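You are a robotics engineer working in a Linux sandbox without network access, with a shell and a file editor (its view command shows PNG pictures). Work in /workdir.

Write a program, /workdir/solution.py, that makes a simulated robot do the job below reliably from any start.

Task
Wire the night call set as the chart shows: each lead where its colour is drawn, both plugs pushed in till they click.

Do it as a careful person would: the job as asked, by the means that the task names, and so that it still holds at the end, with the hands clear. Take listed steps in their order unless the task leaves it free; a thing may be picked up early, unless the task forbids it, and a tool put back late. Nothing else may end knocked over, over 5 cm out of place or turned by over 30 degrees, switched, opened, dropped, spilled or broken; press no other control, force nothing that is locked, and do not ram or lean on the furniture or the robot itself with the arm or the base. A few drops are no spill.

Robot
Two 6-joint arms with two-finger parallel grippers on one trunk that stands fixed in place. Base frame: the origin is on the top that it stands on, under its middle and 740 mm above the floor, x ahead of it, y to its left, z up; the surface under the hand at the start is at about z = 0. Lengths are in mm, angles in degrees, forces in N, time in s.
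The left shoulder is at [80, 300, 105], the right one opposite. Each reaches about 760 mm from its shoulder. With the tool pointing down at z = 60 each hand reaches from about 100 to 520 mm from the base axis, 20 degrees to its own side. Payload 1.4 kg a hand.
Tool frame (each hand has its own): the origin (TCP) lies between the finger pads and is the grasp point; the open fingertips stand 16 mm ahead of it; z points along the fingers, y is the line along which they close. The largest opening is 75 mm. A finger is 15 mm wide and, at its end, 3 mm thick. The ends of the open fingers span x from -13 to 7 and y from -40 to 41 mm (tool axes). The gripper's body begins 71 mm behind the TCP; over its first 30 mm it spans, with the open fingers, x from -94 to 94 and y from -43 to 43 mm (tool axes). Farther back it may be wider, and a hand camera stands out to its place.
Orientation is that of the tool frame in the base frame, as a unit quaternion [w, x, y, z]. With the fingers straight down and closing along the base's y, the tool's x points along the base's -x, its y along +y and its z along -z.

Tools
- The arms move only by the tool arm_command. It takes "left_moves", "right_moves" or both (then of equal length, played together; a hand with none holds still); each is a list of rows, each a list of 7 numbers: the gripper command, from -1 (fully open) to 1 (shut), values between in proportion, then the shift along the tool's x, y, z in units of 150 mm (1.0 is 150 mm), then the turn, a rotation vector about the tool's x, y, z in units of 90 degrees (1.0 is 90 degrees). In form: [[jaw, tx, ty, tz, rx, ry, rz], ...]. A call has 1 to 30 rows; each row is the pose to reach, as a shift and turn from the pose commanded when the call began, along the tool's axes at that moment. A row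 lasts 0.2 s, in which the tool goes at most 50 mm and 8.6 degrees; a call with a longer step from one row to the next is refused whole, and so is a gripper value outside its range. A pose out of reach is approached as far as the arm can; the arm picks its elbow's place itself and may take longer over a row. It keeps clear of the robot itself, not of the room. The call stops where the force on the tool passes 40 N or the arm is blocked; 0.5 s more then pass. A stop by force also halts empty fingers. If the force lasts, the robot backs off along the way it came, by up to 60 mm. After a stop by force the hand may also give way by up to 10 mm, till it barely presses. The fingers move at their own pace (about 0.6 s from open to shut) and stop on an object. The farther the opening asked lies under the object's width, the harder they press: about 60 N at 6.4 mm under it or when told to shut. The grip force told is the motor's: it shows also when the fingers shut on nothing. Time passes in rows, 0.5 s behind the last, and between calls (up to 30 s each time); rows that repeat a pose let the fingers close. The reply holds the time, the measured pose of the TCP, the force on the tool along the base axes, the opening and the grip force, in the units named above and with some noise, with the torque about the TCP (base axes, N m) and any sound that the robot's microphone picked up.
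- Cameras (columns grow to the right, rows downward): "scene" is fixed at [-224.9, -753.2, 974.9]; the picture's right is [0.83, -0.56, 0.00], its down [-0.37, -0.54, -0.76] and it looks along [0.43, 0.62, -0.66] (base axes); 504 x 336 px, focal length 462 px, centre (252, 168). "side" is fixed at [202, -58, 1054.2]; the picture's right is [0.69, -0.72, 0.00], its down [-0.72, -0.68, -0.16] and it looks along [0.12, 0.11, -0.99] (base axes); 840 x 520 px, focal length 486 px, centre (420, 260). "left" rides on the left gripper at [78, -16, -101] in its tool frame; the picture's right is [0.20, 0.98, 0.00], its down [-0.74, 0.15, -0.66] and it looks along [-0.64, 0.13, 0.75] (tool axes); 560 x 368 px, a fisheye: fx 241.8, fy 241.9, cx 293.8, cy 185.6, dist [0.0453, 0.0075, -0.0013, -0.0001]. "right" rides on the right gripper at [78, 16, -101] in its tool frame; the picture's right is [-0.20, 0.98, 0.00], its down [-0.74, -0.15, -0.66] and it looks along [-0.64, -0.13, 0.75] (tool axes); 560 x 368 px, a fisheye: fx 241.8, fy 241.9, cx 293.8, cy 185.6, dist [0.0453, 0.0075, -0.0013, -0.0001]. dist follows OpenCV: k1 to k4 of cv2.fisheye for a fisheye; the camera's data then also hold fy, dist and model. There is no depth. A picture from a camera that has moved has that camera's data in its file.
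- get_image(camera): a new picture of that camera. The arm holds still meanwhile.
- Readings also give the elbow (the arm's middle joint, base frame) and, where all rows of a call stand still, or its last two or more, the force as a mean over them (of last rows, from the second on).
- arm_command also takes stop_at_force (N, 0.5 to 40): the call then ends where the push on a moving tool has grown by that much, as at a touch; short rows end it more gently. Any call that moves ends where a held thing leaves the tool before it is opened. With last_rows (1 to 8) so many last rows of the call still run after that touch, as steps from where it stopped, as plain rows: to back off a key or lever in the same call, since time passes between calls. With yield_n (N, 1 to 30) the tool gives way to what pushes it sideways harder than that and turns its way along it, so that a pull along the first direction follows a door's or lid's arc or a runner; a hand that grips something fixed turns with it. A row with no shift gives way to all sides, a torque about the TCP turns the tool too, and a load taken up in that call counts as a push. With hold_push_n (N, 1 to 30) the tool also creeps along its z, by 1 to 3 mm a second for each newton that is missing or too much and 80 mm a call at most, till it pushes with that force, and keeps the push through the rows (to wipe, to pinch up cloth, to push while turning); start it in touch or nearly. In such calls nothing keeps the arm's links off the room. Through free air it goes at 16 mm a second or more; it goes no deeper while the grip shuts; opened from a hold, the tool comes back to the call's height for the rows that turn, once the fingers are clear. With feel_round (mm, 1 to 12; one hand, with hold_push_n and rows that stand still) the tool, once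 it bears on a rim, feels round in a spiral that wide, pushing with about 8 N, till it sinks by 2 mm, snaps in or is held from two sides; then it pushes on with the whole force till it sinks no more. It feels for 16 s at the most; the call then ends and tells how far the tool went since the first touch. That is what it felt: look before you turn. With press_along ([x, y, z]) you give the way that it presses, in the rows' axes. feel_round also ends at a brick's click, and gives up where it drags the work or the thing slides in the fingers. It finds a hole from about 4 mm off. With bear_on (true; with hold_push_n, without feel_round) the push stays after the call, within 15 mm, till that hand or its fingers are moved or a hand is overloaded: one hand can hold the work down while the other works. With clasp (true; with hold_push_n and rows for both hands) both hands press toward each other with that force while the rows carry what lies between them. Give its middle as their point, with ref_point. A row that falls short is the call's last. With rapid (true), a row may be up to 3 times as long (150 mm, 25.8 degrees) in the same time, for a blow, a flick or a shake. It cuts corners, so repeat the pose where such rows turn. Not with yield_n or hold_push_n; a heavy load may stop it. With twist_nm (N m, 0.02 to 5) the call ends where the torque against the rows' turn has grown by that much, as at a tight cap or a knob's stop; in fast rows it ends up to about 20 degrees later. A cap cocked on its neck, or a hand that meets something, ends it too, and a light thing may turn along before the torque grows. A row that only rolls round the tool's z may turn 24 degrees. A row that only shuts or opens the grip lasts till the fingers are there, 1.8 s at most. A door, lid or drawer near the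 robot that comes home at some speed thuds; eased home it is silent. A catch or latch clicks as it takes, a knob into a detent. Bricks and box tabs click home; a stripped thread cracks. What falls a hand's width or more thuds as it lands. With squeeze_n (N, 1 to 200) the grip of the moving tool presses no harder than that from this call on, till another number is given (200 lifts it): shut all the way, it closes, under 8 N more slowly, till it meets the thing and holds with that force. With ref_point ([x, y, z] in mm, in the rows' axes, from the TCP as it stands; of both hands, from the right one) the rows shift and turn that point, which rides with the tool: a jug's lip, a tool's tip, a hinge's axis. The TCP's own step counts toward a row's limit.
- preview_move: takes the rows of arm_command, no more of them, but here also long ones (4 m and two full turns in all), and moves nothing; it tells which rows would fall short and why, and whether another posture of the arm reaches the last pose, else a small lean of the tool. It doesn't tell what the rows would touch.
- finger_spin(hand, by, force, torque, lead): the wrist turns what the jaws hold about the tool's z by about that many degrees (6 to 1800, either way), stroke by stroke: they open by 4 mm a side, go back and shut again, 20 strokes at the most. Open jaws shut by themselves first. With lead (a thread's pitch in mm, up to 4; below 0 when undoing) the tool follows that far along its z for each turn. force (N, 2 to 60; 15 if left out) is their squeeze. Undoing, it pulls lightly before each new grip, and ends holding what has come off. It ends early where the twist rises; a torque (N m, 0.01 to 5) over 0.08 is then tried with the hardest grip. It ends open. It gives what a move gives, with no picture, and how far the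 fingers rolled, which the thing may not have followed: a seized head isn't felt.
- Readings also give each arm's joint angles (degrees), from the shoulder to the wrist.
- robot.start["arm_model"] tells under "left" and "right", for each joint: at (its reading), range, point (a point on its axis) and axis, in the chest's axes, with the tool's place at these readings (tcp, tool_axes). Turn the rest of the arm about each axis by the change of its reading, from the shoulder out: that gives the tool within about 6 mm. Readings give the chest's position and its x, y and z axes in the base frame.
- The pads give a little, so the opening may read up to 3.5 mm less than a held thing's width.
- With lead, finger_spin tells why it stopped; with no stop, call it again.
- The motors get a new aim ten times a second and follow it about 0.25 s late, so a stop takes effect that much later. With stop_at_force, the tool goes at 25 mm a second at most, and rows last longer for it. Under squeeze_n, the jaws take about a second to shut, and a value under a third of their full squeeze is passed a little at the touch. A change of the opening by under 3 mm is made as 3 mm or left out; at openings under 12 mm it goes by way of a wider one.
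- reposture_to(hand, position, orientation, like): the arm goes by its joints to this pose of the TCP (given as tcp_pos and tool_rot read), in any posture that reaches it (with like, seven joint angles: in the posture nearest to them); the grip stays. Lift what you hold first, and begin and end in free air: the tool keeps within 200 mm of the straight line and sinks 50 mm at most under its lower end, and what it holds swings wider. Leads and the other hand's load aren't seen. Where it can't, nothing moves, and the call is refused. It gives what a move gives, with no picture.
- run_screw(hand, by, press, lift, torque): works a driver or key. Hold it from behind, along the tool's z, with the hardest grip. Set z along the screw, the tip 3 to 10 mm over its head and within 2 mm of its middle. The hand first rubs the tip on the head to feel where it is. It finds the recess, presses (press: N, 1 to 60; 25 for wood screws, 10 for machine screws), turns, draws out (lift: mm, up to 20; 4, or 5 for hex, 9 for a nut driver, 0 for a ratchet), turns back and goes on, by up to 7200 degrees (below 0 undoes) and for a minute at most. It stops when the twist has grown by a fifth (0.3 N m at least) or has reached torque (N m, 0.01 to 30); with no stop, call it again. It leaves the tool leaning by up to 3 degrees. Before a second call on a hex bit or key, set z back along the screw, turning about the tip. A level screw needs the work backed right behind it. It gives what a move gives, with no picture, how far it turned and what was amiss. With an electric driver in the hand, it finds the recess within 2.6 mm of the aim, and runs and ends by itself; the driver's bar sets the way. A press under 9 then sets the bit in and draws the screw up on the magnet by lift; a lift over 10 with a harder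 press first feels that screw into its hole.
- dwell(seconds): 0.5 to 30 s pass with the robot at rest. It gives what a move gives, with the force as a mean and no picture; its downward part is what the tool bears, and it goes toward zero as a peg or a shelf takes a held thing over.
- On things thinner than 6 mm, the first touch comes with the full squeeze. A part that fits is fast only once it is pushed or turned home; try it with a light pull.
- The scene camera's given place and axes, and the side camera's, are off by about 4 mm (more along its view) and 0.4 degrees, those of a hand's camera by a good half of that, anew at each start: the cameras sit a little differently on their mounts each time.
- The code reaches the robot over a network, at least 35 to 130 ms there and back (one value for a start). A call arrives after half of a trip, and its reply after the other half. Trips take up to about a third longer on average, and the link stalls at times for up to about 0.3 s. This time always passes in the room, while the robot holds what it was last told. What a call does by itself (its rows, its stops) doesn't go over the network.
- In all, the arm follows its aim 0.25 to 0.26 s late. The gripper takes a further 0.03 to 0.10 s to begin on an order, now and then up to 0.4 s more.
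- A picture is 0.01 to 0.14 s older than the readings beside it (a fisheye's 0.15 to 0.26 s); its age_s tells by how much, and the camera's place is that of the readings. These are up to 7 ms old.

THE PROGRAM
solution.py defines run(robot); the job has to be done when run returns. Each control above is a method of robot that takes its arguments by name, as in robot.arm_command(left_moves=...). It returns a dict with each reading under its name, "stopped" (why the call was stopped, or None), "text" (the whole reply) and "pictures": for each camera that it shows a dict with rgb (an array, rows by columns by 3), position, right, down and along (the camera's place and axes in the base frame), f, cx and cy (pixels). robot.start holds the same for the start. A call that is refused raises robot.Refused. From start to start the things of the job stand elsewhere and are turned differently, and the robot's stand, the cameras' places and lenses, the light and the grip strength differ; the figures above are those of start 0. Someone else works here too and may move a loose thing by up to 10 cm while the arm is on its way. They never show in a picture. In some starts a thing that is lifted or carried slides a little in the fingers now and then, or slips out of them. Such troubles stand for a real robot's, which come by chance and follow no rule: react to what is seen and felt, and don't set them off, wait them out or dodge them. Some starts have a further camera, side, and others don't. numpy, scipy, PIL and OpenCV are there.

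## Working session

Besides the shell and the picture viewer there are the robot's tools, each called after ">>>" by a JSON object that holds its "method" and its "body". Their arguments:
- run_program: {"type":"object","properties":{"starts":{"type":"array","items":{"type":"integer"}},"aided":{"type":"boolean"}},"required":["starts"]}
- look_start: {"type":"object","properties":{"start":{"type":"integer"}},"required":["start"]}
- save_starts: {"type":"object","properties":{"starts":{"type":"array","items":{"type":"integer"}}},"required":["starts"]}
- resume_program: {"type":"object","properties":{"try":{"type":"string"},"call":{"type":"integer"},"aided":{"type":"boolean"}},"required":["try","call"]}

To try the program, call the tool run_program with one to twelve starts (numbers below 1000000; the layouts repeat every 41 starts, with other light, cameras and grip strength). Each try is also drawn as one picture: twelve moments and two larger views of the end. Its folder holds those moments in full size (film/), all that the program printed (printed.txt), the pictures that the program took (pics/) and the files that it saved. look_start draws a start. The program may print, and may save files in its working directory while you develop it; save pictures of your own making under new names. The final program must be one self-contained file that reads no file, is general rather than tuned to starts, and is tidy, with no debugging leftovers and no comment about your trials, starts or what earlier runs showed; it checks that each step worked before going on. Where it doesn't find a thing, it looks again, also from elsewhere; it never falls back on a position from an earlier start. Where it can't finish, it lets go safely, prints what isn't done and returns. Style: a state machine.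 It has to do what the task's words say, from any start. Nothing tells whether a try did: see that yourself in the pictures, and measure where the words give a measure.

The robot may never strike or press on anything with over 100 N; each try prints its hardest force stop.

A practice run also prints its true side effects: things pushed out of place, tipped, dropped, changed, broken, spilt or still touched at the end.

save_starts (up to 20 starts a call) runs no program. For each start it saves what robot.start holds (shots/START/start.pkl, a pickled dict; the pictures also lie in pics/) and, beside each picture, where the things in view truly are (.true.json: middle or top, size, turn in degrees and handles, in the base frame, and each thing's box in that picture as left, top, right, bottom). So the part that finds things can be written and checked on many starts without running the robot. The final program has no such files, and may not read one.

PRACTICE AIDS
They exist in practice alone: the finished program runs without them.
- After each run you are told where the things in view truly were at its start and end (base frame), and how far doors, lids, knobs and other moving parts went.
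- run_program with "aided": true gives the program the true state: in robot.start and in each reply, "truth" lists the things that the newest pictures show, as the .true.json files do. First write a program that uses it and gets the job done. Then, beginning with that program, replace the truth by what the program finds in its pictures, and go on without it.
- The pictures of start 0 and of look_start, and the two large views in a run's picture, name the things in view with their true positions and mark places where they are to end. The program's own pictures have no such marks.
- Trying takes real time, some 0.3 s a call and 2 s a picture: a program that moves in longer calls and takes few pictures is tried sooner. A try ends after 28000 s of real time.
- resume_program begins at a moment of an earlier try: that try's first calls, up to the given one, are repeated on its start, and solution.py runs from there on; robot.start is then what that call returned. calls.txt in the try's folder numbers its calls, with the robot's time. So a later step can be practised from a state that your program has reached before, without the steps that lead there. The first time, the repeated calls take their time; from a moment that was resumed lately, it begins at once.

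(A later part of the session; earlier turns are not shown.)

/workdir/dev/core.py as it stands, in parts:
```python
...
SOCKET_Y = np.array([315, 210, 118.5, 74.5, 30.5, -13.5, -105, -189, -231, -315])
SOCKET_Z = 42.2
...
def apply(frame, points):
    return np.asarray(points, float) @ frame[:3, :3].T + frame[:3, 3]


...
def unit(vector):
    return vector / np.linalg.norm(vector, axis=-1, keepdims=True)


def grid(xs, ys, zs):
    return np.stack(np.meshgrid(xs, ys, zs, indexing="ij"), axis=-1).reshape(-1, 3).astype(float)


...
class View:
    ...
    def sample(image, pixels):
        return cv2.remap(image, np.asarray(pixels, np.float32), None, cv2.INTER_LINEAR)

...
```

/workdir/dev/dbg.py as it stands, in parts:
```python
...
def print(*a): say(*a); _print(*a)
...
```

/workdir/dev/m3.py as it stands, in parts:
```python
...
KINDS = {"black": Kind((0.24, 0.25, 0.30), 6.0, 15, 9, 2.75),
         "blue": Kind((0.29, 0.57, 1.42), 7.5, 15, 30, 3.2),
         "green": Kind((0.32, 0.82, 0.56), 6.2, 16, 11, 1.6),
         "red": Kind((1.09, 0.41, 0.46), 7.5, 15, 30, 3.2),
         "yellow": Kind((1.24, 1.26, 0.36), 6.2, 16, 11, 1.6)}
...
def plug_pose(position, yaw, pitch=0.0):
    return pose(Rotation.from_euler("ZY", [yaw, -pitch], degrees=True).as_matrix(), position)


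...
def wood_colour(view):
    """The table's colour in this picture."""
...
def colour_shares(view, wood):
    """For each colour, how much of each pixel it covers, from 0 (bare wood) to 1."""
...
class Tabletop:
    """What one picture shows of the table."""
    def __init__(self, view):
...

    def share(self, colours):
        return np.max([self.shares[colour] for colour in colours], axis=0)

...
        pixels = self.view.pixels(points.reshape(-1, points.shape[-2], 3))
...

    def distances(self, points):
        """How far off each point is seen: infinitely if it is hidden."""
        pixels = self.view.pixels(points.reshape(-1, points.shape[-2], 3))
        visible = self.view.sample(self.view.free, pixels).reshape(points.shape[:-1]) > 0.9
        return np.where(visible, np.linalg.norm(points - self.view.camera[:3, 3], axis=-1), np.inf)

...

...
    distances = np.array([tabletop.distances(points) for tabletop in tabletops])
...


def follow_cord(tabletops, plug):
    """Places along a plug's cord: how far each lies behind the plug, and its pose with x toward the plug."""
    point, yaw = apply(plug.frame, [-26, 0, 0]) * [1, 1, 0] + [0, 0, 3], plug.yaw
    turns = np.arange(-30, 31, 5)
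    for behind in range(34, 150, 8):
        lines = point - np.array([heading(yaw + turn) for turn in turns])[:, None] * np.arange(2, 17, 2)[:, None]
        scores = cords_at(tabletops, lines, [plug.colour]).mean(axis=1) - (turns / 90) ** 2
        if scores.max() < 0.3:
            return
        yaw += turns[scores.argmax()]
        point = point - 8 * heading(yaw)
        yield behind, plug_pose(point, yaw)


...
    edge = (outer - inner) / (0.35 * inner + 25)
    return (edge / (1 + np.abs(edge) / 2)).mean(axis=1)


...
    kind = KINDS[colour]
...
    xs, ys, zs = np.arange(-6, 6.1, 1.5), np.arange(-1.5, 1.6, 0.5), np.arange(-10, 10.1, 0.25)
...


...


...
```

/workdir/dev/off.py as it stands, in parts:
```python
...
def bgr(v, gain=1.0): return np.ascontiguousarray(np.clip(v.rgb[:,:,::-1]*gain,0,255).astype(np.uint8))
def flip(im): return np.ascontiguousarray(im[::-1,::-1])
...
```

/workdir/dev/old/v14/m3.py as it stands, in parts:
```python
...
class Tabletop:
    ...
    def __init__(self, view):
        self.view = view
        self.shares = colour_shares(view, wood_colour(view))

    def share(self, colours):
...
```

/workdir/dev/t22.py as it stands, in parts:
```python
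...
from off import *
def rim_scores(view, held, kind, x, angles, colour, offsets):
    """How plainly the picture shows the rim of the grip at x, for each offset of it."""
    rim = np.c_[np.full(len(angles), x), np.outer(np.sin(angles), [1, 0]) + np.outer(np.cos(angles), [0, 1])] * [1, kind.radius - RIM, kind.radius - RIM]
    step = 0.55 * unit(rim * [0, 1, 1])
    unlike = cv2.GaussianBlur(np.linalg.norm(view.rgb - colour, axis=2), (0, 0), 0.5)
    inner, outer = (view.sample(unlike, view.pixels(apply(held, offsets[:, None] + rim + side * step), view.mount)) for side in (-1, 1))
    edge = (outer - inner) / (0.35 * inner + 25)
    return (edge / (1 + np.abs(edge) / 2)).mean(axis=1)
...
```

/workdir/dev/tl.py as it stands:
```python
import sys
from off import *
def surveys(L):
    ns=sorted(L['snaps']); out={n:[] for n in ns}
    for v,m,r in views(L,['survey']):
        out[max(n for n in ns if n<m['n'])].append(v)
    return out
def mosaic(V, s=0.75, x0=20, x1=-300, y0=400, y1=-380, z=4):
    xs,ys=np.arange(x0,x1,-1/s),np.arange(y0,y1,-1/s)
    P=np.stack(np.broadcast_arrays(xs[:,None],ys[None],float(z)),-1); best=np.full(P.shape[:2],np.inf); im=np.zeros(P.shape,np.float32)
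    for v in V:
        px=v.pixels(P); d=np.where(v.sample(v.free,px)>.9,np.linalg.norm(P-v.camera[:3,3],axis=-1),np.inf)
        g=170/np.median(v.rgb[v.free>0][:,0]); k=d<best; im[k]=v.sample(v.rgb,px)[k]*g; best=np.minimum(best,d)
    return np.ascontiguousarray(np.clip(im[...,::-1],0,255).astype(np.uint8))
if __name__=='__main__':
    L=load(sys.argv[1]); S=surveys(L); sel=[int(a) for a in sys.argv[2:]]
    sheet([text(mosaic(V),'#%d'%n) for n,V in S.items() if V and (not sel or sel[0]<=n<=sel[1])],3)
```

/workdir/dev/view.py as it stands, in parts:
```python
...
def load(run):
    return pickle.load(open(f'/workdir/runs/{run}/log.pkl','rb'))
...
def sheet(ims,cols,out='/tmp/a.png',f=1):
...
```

View /tmp/a.png

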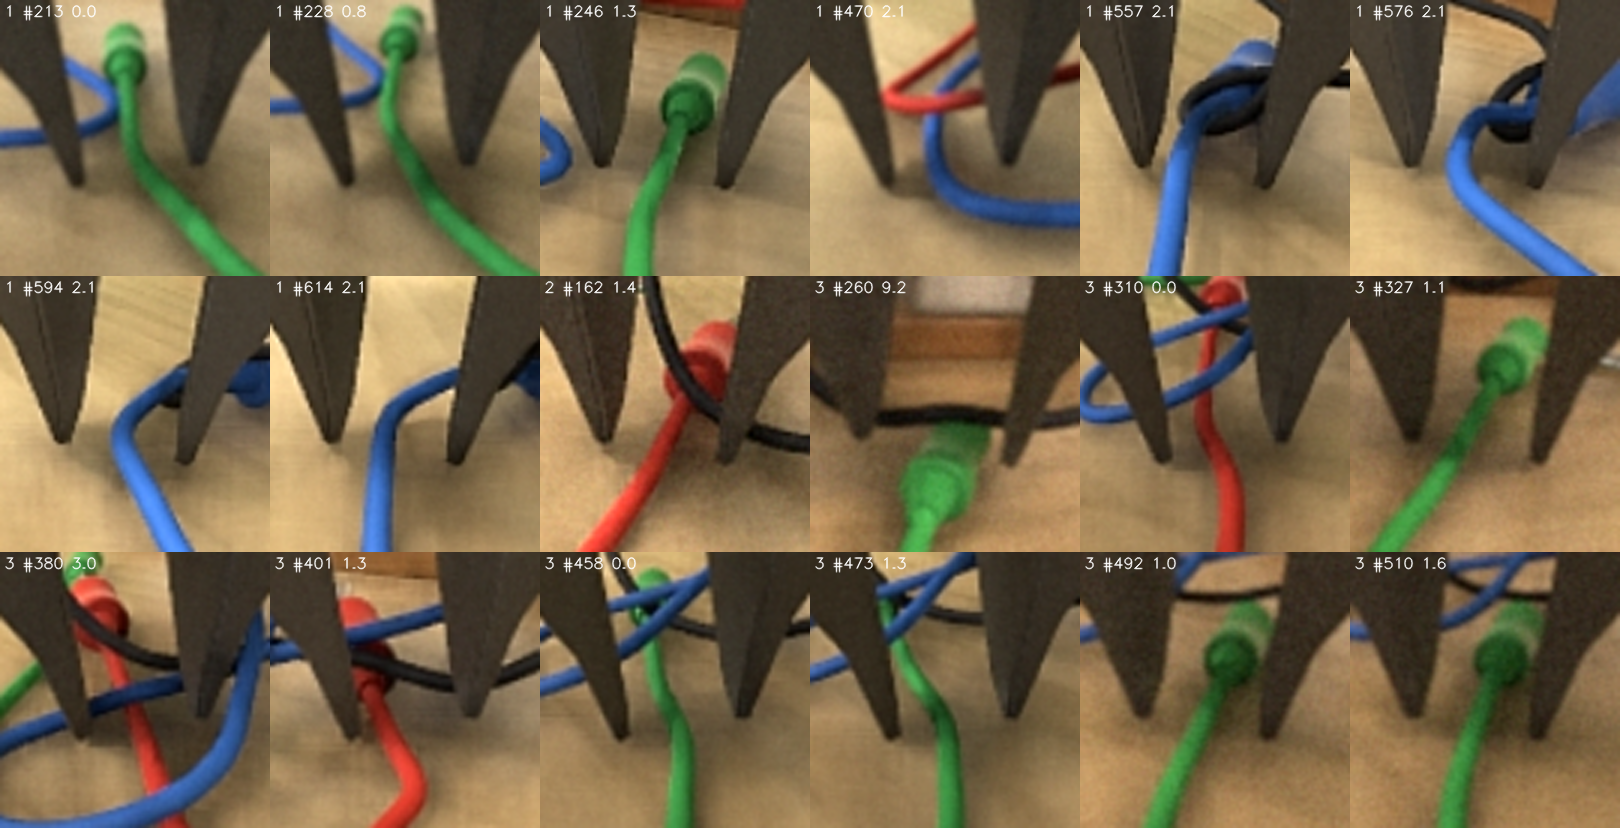

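```bash
cd /workdir/dev; mkdir -p old/v14; cp m?.py dbg.py old/v14/; cat build.py; python3 - <<'E'
s=open('m3.py').read()
old=s[s.index("    def share(self, colours):"):s.index("    def distances(self, points):")]
new='''    def share(self, colours):
        return np.max([self.shares[colour] for colour in colours], axis=0)

    def at(self, points, colours, slack=0):
        """How much of a lead of these colours is seen at each point, or within slack pixels of it."""
        pixels = self.view.pixels(points.reshape(-1, points.shape[-2], 3))
        share = cv2.dilate(self.share(colours) * self.view.free, np.ones((2 * slack + 1,) * 2))
        return self.view.sample(share, pixels).reshape(points.shape[:-1])

'''
s=s.replace(old,new)
s=s.replace('''        self.view = view
        self.shares = colour_shares(view, wood_colour(view))
''','''        self.view, self.wood = view, wood_colour(view)
        self.shares = colour_shares(view, self.wood)
''')
s=s.replace('''def follow_cord(tabletops, plug):''','''def occupied(tabletops, points, colours):
    """Whether a lead of these colours is at each point in space (0 to 1): the three nearest pictures have to agree."""
    amounts = np.array([tabletop.at(points, colours, slack=1) for tabletop in tabletops])
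    distances = np.array([tabletop.distances(points) for tabletop in tabletops])
    near = distances <= np.minimum(np.sort(distances, axis=0)[:3][-1], 480)
    return np.clip(3 * np.where(near, amounts, 1).min(axis=0) - 1, 0, 1) * near.any(axis=0)


def follow_cord(tabletops, plug):''')
s=s.rstrip('\n')+'''


def rim_scores(view, camera, frame, radius, angles, colour, offsets):
    """How plainly a picture shows a grip's rim (at these angles from its top), with its middle at each of the offsets."""
    outward = np.c_[0 * angles, np.sin(np.radians(angles)), np.cos(np.radians(angles))]
    step = 1.1 * np.linalg.norm((frame - camera)[:3, 3]) / view.focal[0]
    unlike = cv2.GaussianBlur(np.linalg.norm(view.rgb - colour, axis=2).astype(np.float32), (0, 0), 0.5)
    inner, outer = (view.sample(unlike, view.pixels(apply(frame, offsets[:, None] + (radius + side) * outward), camera))
                    for side in (-step, step))
    edge = (outer - inner) / (0.35 * inner + 25)
    return (edge / (1 + np.abs(edge) / 2)).mean(axis=1)


def fit_held(view, colour, held, wood):
    """A plug's pose in the hand, from the rims at both ends of its grip; None if they aren't seen."""
    kind = KINDS[colour]
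    rear_end = apply(held, grid([-kind.half], np.arange(-5, 5.1, 0.5), np.arange(-9, 9.1, 0.5)))
    seen = view.sample(view.rgb, view.pixels(rear_end[None], view.mount))[0]
    likeness = -seen.sum(axis=1) if colour == "black" else seen / wood @ (kind.tint - kind.tint.mean())
    lit = np.median(seen[likeness >= np.percentile(likeness, 70)], axis=0)
    xs, ys, zs = np.arange(-6, 6.1, 1.5), np.arange(-1.5, 1.6, 0.5), np.arange(-10, 10.1, 0.25)
    offsets, shape = grid(xs, ys, zs), (len(xs), len(ys), len(zs))
    rear = rim_scores(view, view.mount, held, kind.radius - 0.1, np.arange(0, 360, 10), lit, offsets - [kind.half, 0, 0])
    front = rim_scores(view, view.mount, held, kind.radius - 0.7, np.arange(-40, 41, 8),
                       lit if colour == "black" else lit / 2, offsets + [kind.half, 0, 0])
    rear, front = np.broadcast_arrays(rear.reshape(shape)[..., None], front.reshape(shape)[..., None, :])
    x, y, z_rear, z_front = np.meshgrid(xs, ys, zs, zs, indexing="ij")
    z, pitch = (z_rear + z_front) / 2, np.degrees(np.arctan((z_front - z_rear) / (2 * kind.half)))
    scores = rear + 0.5 * front - 0.02 * ((x / 2) ** 2 + y ** 2 + (z / 4) ** 2 + (pitch / 9) ** 2)
    best = np.unravel_index(scores.argmax(), scores.shape)
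    return held @ plug_pose([x[best], y[best], z[best]], 0, pitch[best]) if rear[best] > 0.15 and front[best] > 0.3 else None


def seated_pose(socket, kind, gap=0.0):
    return plug_pose([-kind.half - gap, SOCKET_Y[socket], SOCKET_Z], 0)


def seat(tabletops, socket, colour):
    """How plainly the pictures show a plug of this colour in a socket, and how far it stands out from being home."""
    kind, gaps, scores = KINDS[colour], np.arange(-2, KINDS[colour].pin + 2, 1.0), []
    frame, offsets = seated_pose(socket, kind), grid(-kind.half - gaps, [-1, 0, 1], [-1, 0, 1])
    for tabletop in tabletops:
        view = tabletop.view
        if view.marks and tabletop.distances(apply(frame, offsets[None])).max() < 400:
            found = rim_scores(view, view.camera, frame, kind.radius, np.arange(0, 360, 15), kind.tint * tabletop.wood, offsets)
            scores.append(found.reshape(len(gaps), -1).max(axis=1))
    scores = np.mean(scores, axis=0) if scores else np.zeros(1)
    return scores.max(), gaps[scores.argmax()]


# ---------------------------------------------------------------------------------------------------- the chart

INKS = {"black": (0.2, 0.2, 0.2), "blue": (0.25, 0.45, 0.85), "green": (0.25, 0.65, 0.35), "red": (0.9, 0.27, 0.25),
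        "yellow": (0.97, 0.8, 0.2)}


def read_chart(view):
    """The colour for each socket, from left to right, or None.

    The leads are drawn hanging from the row of sockets, so a level line just under that row crosses ten strokes.
    """
    plane = np.stack(np.broadcast_arrays(200.0, np.arange(420, -420, -1.0), np.arange(420, 80, -1.0)[:, None]), axis=-1)
    pixels = view.pixels(plane)
    picture = cv2.blur(view.sample(view.rgb * view.free[..., None], pixels), (1, 7))
    paper = cv2.blur(cv2.morphologyEx(picture, cv2.MORPH_CLOSE, np.ones((1, 17))), (5, 5))
    white = paper.min(axis=2) > 0.7 * np.percentile(paper.min(axis=2), 95)
    ink = (1 - picture / np.maximum(paper, 1)) * cv2.erode(white.astype(np.uint8), np.ones((3, 15)))[..., None]
    darkening = unit(1 - np.array(list(INKS.values())))
    readings = []
    for row in ink:
        inked = np.flatnonzero(row.max(axis=1) > 0.35)
        strokes = [run for run in np.split(inked, np.flatnonzero(np.diff(inked) > 1) + 1) if len(run) > 1]
        colours = tuple(list(INKS)[(darkening @ row[stroke].sum(axis=0)).argmax()] for stroke in strokes)
        if sorted(colours) == sorted(2 * list(INKS)):
            readings.append(colours)
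    best = max(readings, key=readings.count, default=None)
    return best if readings.count(best) >= max(10, 0.8 * len(readings)) else None
'''
open('m3.py','w').write(s)
E
cat > t27.py <<'E'
import sys,time
from off import *
from tl import surveys
W=["black", "blue", "blue", "black", "green", "red", "red", "green", "yellow", "yellow"]
for run in sys.argv[1:]:
    L=load(run); S=surveys(L)
    for n,V in list(S.items())[::3]+list(S.items())[-1:]:
        if not V: continue
        T=[Tabletop(v) for v in V[:4]]; f=L['snaps'][n]['filled']; t=time.time()
        print(run[-1],'%4d'%n,' '.join('%s%.2f/%3d%s'%('[' if s in f else ' ',*seat(T,s,W[s]),']' if s in f else ' ') for s in range(10)),'%.2f'%(time.time()-t))
E
python3 t27.py 014_start1 014_start2 014_start3
```

```text
import sys,glob,os
os.chdir('/workdir/dev')
def source(extra=()):
    s=''.join(open(f).read() for f in sorted(glob.glob('m[0-9].py')))
    s=s.replace('@@TEMPLATE@@',open('template.txt').read())
    return s+''.join('\n\n'+open(f).read() for f in extra)
open('core.py','w').write(source())
if __name__=='__main__':
    open('../solution.py','w').write(source(sys.argv[1:]).rstrip()+'\n')
1    2  0.30/  0   0.00/ -2   0.08/ -1   0.28/  2   0.22/ -1   0.17/  0   0.15/  0   0.12/ -2   0.00/ -2   0.03/ 12  0.12
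1   86  0.32/  2   0.09/  0   0.06/ -1  [0.72/  1]  0.21/ -2   0.17/  2   0.14/  0   0.12/ -2  [0.70/ -2] [0.69/ -2] 0.14
1  184 [0.61/ -2]  0.08/  0   0.05/ -2  [0.66/  0] [0.49/  0] [0.53/ -2]  0.14/  1   0.15/ -2  [0.72/ -2] [0.60/ -2] 0.15
1  235 [0.59/  0]  0.08/  0   0.06/ -2  [0.64/  0] [0.43/  0] [0.53/  0]  0.18/ -1   0.15/ -2  [0.73/ -2] [0.49/ -2] 0.14
1  377 [0.58/ -2]  0.09/  1   0.05/ -1  [0.62/  1] [0.42/  0] [0.51/ -2]  0.16/  1   0.16/ -2  [0.70/ -2] [0.50/ -1] 0.12
1  511 [0.61/  1]  0.09/  1   0.06/ 14  [0.66/  1] [0.46/ -1] [0.54/ -2] [0.52/ -2] [0.43/ -1] [0.70/ -2] [0.61/ -2] 0.13
1  583 [0.45/ -2]  0.10/ -2  [0.58/ -2] [0.59/  0] [0.43/  0] [0.53/ -2] [0.49/ -2] [0.47/ -1] [0.67/ -2] [0.71/ -2] 0.13
1  601 [0.45/  2]  0.07/ -1  [0.57/ -2] [0.59/  0] [0.37/  0] [0.51/ -2] [0.50/ -2] [0.42/ -2] [0.71/ -2] [0.54/ -2] 0.13
2    2  0.31/  1   0.00/ -2   0.08/ -1   0.25/  2   0.20/ -2   0.15/ -1   0.16/  1   0.16/ -2   0.00/ -2   0.02/ 12  0.11
2   85  0.29/ -2   0.10/ -1   0.07/ -2  [0.72/  0]  0.22/ -2   0.18/  1   0.16/  1   0.13/ -2  [0.74/ -2] [0.54/ -1] 0.12
2  170 [0.57/  0]  0.10/  0   0.07/ 13  [0.68/  1]  0.19/ -2  [0.53/ -2]  0.17/ -1   0.14/ -2  [0.76/ -2] [0.67/ -2] 0.12
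2  253 [0.58/ -2]  0.09/ -1   0.07/ -2  [0.64/  1] [0.48/ -2] [0.57/ -2] [0.55/ -2]  0.11/ -2  [0.68/ -2] [0.59/ -2] 0.13
2  322 [0.62/  0]  0.09/ -1   0.07/ -2  [0.64/  1] [0.51/ -2] [0.52/ -2] [0.50/ -1] [0.47/ -1] [0.73/ -2] [0.64/ -1] 0.11
2  376 [0.54/  1]  0.08/ -1   0.07/ -2  [0.61/  1] [0.50/ -2] [0.54/ -1] [0.52/ -1] [0.40/  1] [0.75/ -2] [0.63/ -1] 0.11
2  430 [0.64/  0]  0.08/ -1   0.07/ -2  [0.62/ -2] [0.49/ -2] [0.54/ -2] [0.53/ -1] [0.49/  1] [0.76/ -1] [0.45/ -1] 0.11
2  484 [0.65/  0]  0.09/ -1   0.06/ 13  [0.62/  1] [0.47/ -2] [0.58/ -2] [0.50/ -2] [0.47/  2] [0.71/ -2] [0.73/ -1] 0.11
2  538 [0.61/  0]  0.08/ -1   0.06/ -1  [0.67/  1] [0.49/ -2] [0.55/ -2] [0.49/ -2] [0.45/  0] [0.72/ -1] [0.55/ -2] 0.10
2  592 [0.61/  0]  0.09/ -1   0.07/ -2  [0.61/  1] [0.49/ -2] [0.54/ -2] [0.49/ -2] [0.50/  0] [0.72/ -2] [0.54/ -1] 0.12
2  646 [0.62/  0]  0.10/  0   0.06/ 13  [0.65/  1] [0.51/ -2] [0.55/ -2] [0.53/ -1] [0.46/  2] [0.72/ -2] [0.62/ -1] 0.11
2  646 [0.62/  0]  0.10/  0   0.06/ 13  [0.65/  1] [0.51/ -2] [0.55/ -2] [0.53/ -1] [0.46/  2] [0.72/ -2] [0.62/ -1] 0.11
3    2  0.27/  1   0.00/ -2   0.09/ -1   0.25/  2   0.21/ -2   0.15/ -1   0.17/  0   0.16/ -2   0.00/ -2   0.02/ 12  0.11
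3   88  0.23/ -1   0.10/  0   0.06/ -2  [0.62/  0]  0.18/ -1   0.15/  0   0.16/  2   0.12/ -2  [0.72/ -2] [0.64/ -2] 0.12
3  186 [0.49/ -2]  0.11/  1  [0.54/ -2] [0.62/  0]  0.20/ -2   0.16/  2   0.18/ -1   0.15/ -2  [0.74/ -2] [0.53/ -2] 0.12
3  297 [0.50/ -1] [0.51/  2] [0.53/ -2] [0.62/  0]  0.18/ -2  [0.52/ -2]  0.17/  0   0.16/ -2  [0.77/ -2] [0.63/ -2] 0.14
3  365 [0.47/ -2] [0.50/  0] [0.50/ -2] [0.55/ -2] [0.43/ -2] [0.53/ -2]  0.15/  0   0.15/ -2  [0.78/ -2] [0.67/ -1] 0.12
3  445 [0.54/ -1] [0.56/  2] [0.55/ -2] [0.56/  1] [0.43/ -1] [0.49/ -2] [0.52/ -2]  0.12/ -1  [0.72/ -2] [0.59/ -2] 0.13
3  499 [0.53/ -2] [0.54/  1] [0.57/ -2] [0.53/ -1] [0.35/ -1] [0.51/ -2] [0.51/ -2]  0.09/  0  [0.78/ -2] [0.66/ -2] 0.13
3  556 [0.54/ -2] [0.57/  0] [0.54/ -2] [0.54/ -1] [0.41/ -2] [0.52/ -2] [0.54/ -2] [0.44/  1] [0.74/ -2] [0.59/ -2] 0.12
```

```bash
cd /workdir/dev; cat > t28.py <<'E'
import sys,time
from off import *
from tl import surveys
W=["black", "blue", "blue", "black", "green", "red", "red", "green", "yellow", "yellow"]
ims=[]
for run in sys.argv[1:]:
    L=load(run); S=surveys(L)
    n,V=[(n,V) for n,V in S.items() if V][-1]
    T=[Tabletop(v) for v in V[:4]]
    for s in range(10):
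        kind=KINDS[W[s]]; gaps=np.arange(-8,9,1.0); frame=seated_pose(s,kind); offsets=grid(-kind.half-gaps,[-1,0,1],[0]); sc=[]
        best=min(T,key=lambda t:t.distances(frame[None,None,:3,3]).max())
        for t in T:
            v=t.view
            if v.marks and t.distances(apply(frame, offsets[None])).max()<400:
                sc.append(rim_scores(v,v.camera,frame,kind.radius,np.r_[np.arange(100,261,10)],kind.tint*t.wood,offsets).reshape(len(gaps),-1).max(axis=1))
        print(run[-1],s,len(sc),(100*np.mean(sc,axis=0)).astype(int))
        v=best.view; c=np.round(v.pixels(frame[:3,3])).astype(int); Z=5; x0,y0=c[0]-19,c[1]-28
        im=cv2.resize(bgr(v,1.2)[y0:y0+50,x0:x0+38],None,fx=Z,fy=Z,interpolation=cv2.INTER_CUBIC)
        cv2.polylines(im,[cv2.convexHull(((v.pixels(apply(frame,kind.grip))+.5-[x0,y0])*Z).astype(np.int32))],True,(255,255,255),1); ims.append(flip(im))
sheet(ims,10)
E
python3 t28.py 014_start1 014_start2 014_start3
```

```text
1 0 1 [56 53 48 41 33 29 27 22 21 26 32 40 47 51 58 57 55]
1 1 2 [ 3  5  5  3  1  0 -2 -4 -6 -6 -6 -5 -3 -1  0  1  3]
1 2 2 [35 39 43 46 47 50 55 59 61 61 58 53 45 37 32 28 25]
1 3 2 [43 36 32 36 40 42 46 52 56 60 59 58 59 59 55 50 45]
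1 4 3 [26 23 28 32 32 32 31 32 32 35 39 40 38 35 32 30 29]
1 5 2 [40 40 39 40 42 44 47 50 51 50 48 42 34 26 23 21 20]
1 6 2 [37 34 32 32 33 34 35 35 36 37 36 34 30 25 21 17 15]
1 7 2 [25 29 33 37 41 43 43 42 41 41 41 39 37 33 29 26 23]
1 8 2 [58 62 65 69 72 73 72 69 64 58 51 45 41 37 34 33 31]
1 9 2 [42 46 48 51 53 55 55 53 51 48 43 38 34 31 28 25 24]
2 0 1 [56 53 53 51 46 43 39 43 49 54 56 59 65 70 69 63 56]
2 1 1 [ 7  8  6  3  0 -1 -2 -4 -6 -6 -5 -3 -1  0  2  3  4]
2 2 2 [ 2  3  4  3  2  0 -1 -3 -5 -6 -6 -4 -2  0  1  2  3]
2 3 2 [58 47 41 42 44 46 50 57 63 68 69 67 67 72 75 71 67]
2 4 3 [31 34 35 38 42 46 47 45 43 40 38 36 31 27 24 23 22]
2 5 2 [39 37 38 40 44 49 52 52 52 50 45 38 31 28 26 23 21]
2 6 2 [29 31 33 35 35 36 38 40 41 43 42 39 34 30 27 25 21]
2 7 1 [21 25 29 32 37 43 48 51 52 51 48 45 42 38 35 33 29]
2 8 2 [53 56 59 65 72 78 79 75 66 58 52 48 44 40 36 32 27]
2 9 1 [26 38 48 55 54 55 55 55 53 47 39 39 43 46 44 41 36]
3 0 1 [50 46 42 39 36 33 35 39 42 46 50 53 54 56 56 54 50]
3 1 2 [37 38 38 40 42 46 51 56 58 59 55 49 43 36 31 27 25]
3 2 2 [39 40 41 43 46 49 52 54 55 54 50 48 46 42 37 33 31]
3 3 3 [41 35 31 31 33 37 41 46 51 55 55 53 52 52 50 48 44]
3 4 3 [27 27 29 33 35 37 36 35 35 36 37 36 33 31 29 27 26]
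3 5 2 [39 39 41 43 46 48 50 50 50 48 45 40 36 31 27 24 21]
3 6 2 [35 33 33 33 35 36 37 38 38 38 36 33 30 28 27 26 24]
3 7 1 [16 21 26 30 36 42 44 44 44 45 46 45 43 41 38 35 32]
3 8 2 [52 57 64 71 76 79 78 73 65 58 52 47 43 39 33 30 27]
3 9 2 [42 44 46 49 54 59 63 62 57 49 41 38 37 36 33 28 23]
```

View /tmp/a.png

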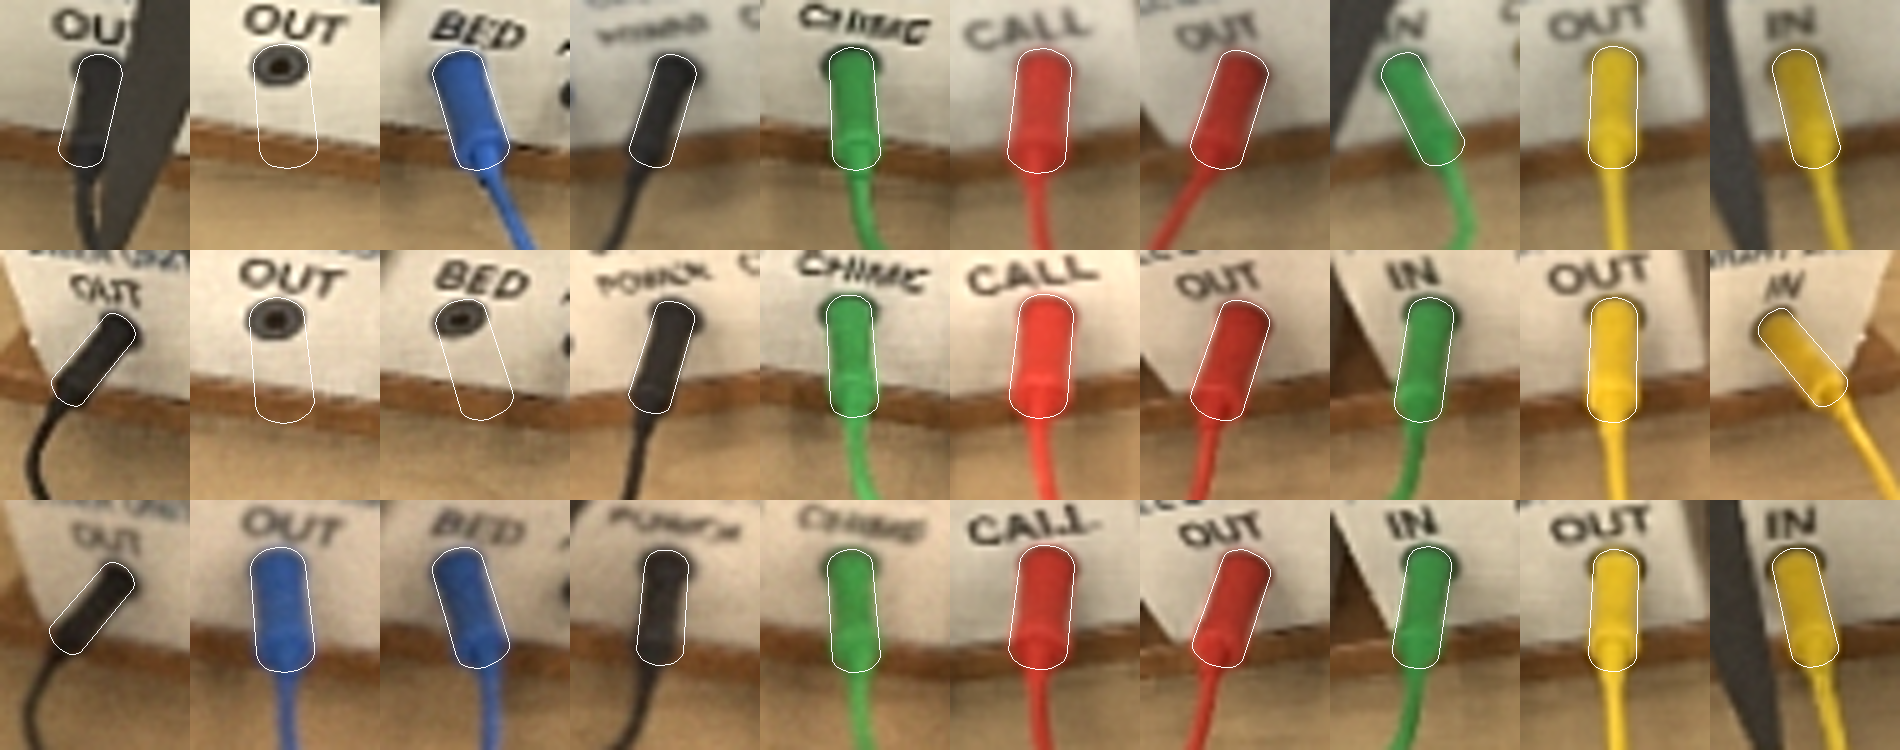

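```bash
cd /workdir/dev; python3 - <<'E'
s=open('m3.py').read()
a=s.index("def seated_pose("); b=s.index("# ---------------------------------------------------------------------------------------------------- the chart")
s=s[:a]+'''def in_socket(tabletops, socket, colour):
    """Whether a plug of this colour sticks in a socket; None if no picture shows the place."""
    misses = []
    for tabletop in tabletops:
        points = grid(np.arange(-29, -18), [SOCKET_Y[socket]], [SOCKET_Z + 2])[None]
        if tabletop.distances(points).max() < 480:
            seen = np.median(tabletop.view.sample(tabletop.view.rgb, tabletop.view.pixels(points))[0], axis=0)
            miss = np.log((seen + 1) / tabletop.wood / KINDS[colour].tint)
            misses.append(np.linalg.norm(miss - 0.5 * miss.mean()))
    return min(misses) if misses else None


'''+s[b:]
s=s.replace('''def rim_scores(view, camera, frame, radius, angles, colour, offsets):
    """How plainly a picture shows a grip's rim (at these angles from its top), with its middle at each of the offsets."""
    outward = np.c_[0 * angles, np.sin(np.radians(angles)), np.cos(np.radians(angles))]
    step = 1.1 * np.linalg.norm((frame - camera)[:3, 3]) / view.focal[0]
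    unlike = cv2.GaussianBlur(np.linalg.norm(view.rgb - colour, axis=2).astype(np.float32), (0, 0), 0.5)
    inner, outer = (view.sample(unlike, view.pixels(apply(frame, offsets[:, None] + (radius + side) * outward), camera))
                    for side in (-step, step))''','''def rim_scores(view, held, radius, angles, colour, offsets):
    """How plainly a picture shows a held grip's rim (at these angles from its top), with its middle at each of the offsets."""
    outward = np.c_[0 * angles, np.sin(np.radians(angles)), np.cos(np.radians(angles))]
    unlike = cv2.GaussianBlur(np.linalg.norm(view.rgb - colour, axis=2).astype(np.float32), (0, 0), 0.5)
    inner, outer = (view.sample(unlike, view.pixels(apply(held, offsets[:, None] + (radius + side) * outward), view.mount))
                    for side in (-0.55, 0.55))''')
s=s.replace("rim_scores(view, view.mount, held,","rim_scores(view, held,")
s=s.replace('''np.arange(-40, 41, 8),
                       lit if colour == "black" else lit / 2, offsets''','''np.arange(-40, 41, 8), lit if colour == "black" else lit / 2,
                       offsets''')
open('m3.py','w').write(s)
E
cat > t27.py <<'E'
import sys,time
from off import *
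from tl import surveys
W=["black", "blue", "blue", "black", "green", "red", "red", "green", "yellow", "yellow"]
R={}
for run in sys.argv[1:]:
    L=load(run); S=surveys(L)
    for n,V in list(S.items())[::2]:
        if not V: continue
        T=[Tabletop(v) for v in V[:4]]; f=L['snaps'][n]['filled']
        for s in range(10): R.setdefault((s,s in f),[]).append(in_socket(T,s,W[s]) or np.nan)
for k in sorted(R): print(k,W[k[0]],len(R[k]),np.nanmin(R[k]).round(2),np.nanmax(R[k]).round(2),np.isnan(R[k]).sum())
E
python3 t27.py 014_start1 014_start2 014_start3
```

```text
(0, False) black 7 1.15 1.31 0
(0, True) black 30 0.04 0.14 0
(1, False) blue 30 1.03 1.11 0
(1, True) blue 7 0.02 0.11 0
(2, False) blue 27 1.01 1.05 0
(2, True) blue 10 0.01 0.06 0
(3, False) black 6 1.24 1.32 0
(3, True) black 31 0.1 0.25 0
(4, False) green 13 0.9 0.96 0
(4, True) green 24 0.03 0.15 0
(5, False) red 11 0.59 0.71 0
(5, True) red 26 0.01 0.07 0
(6, False) red 20 1.11 1.18 0
(6, True) red 17 0.02 0.09 0
(7, False) green 22 0.92 1.01 0
(7, True) green 15 0.05 0.15 0
(8, False) yellow 3 1.09 1.14 0
(8, True) yellow 34 0.03 0.14 0
(9, False) yellow 3 1.25 1.3 0
(9, True) yellow 34 0.09 0.3 0
```

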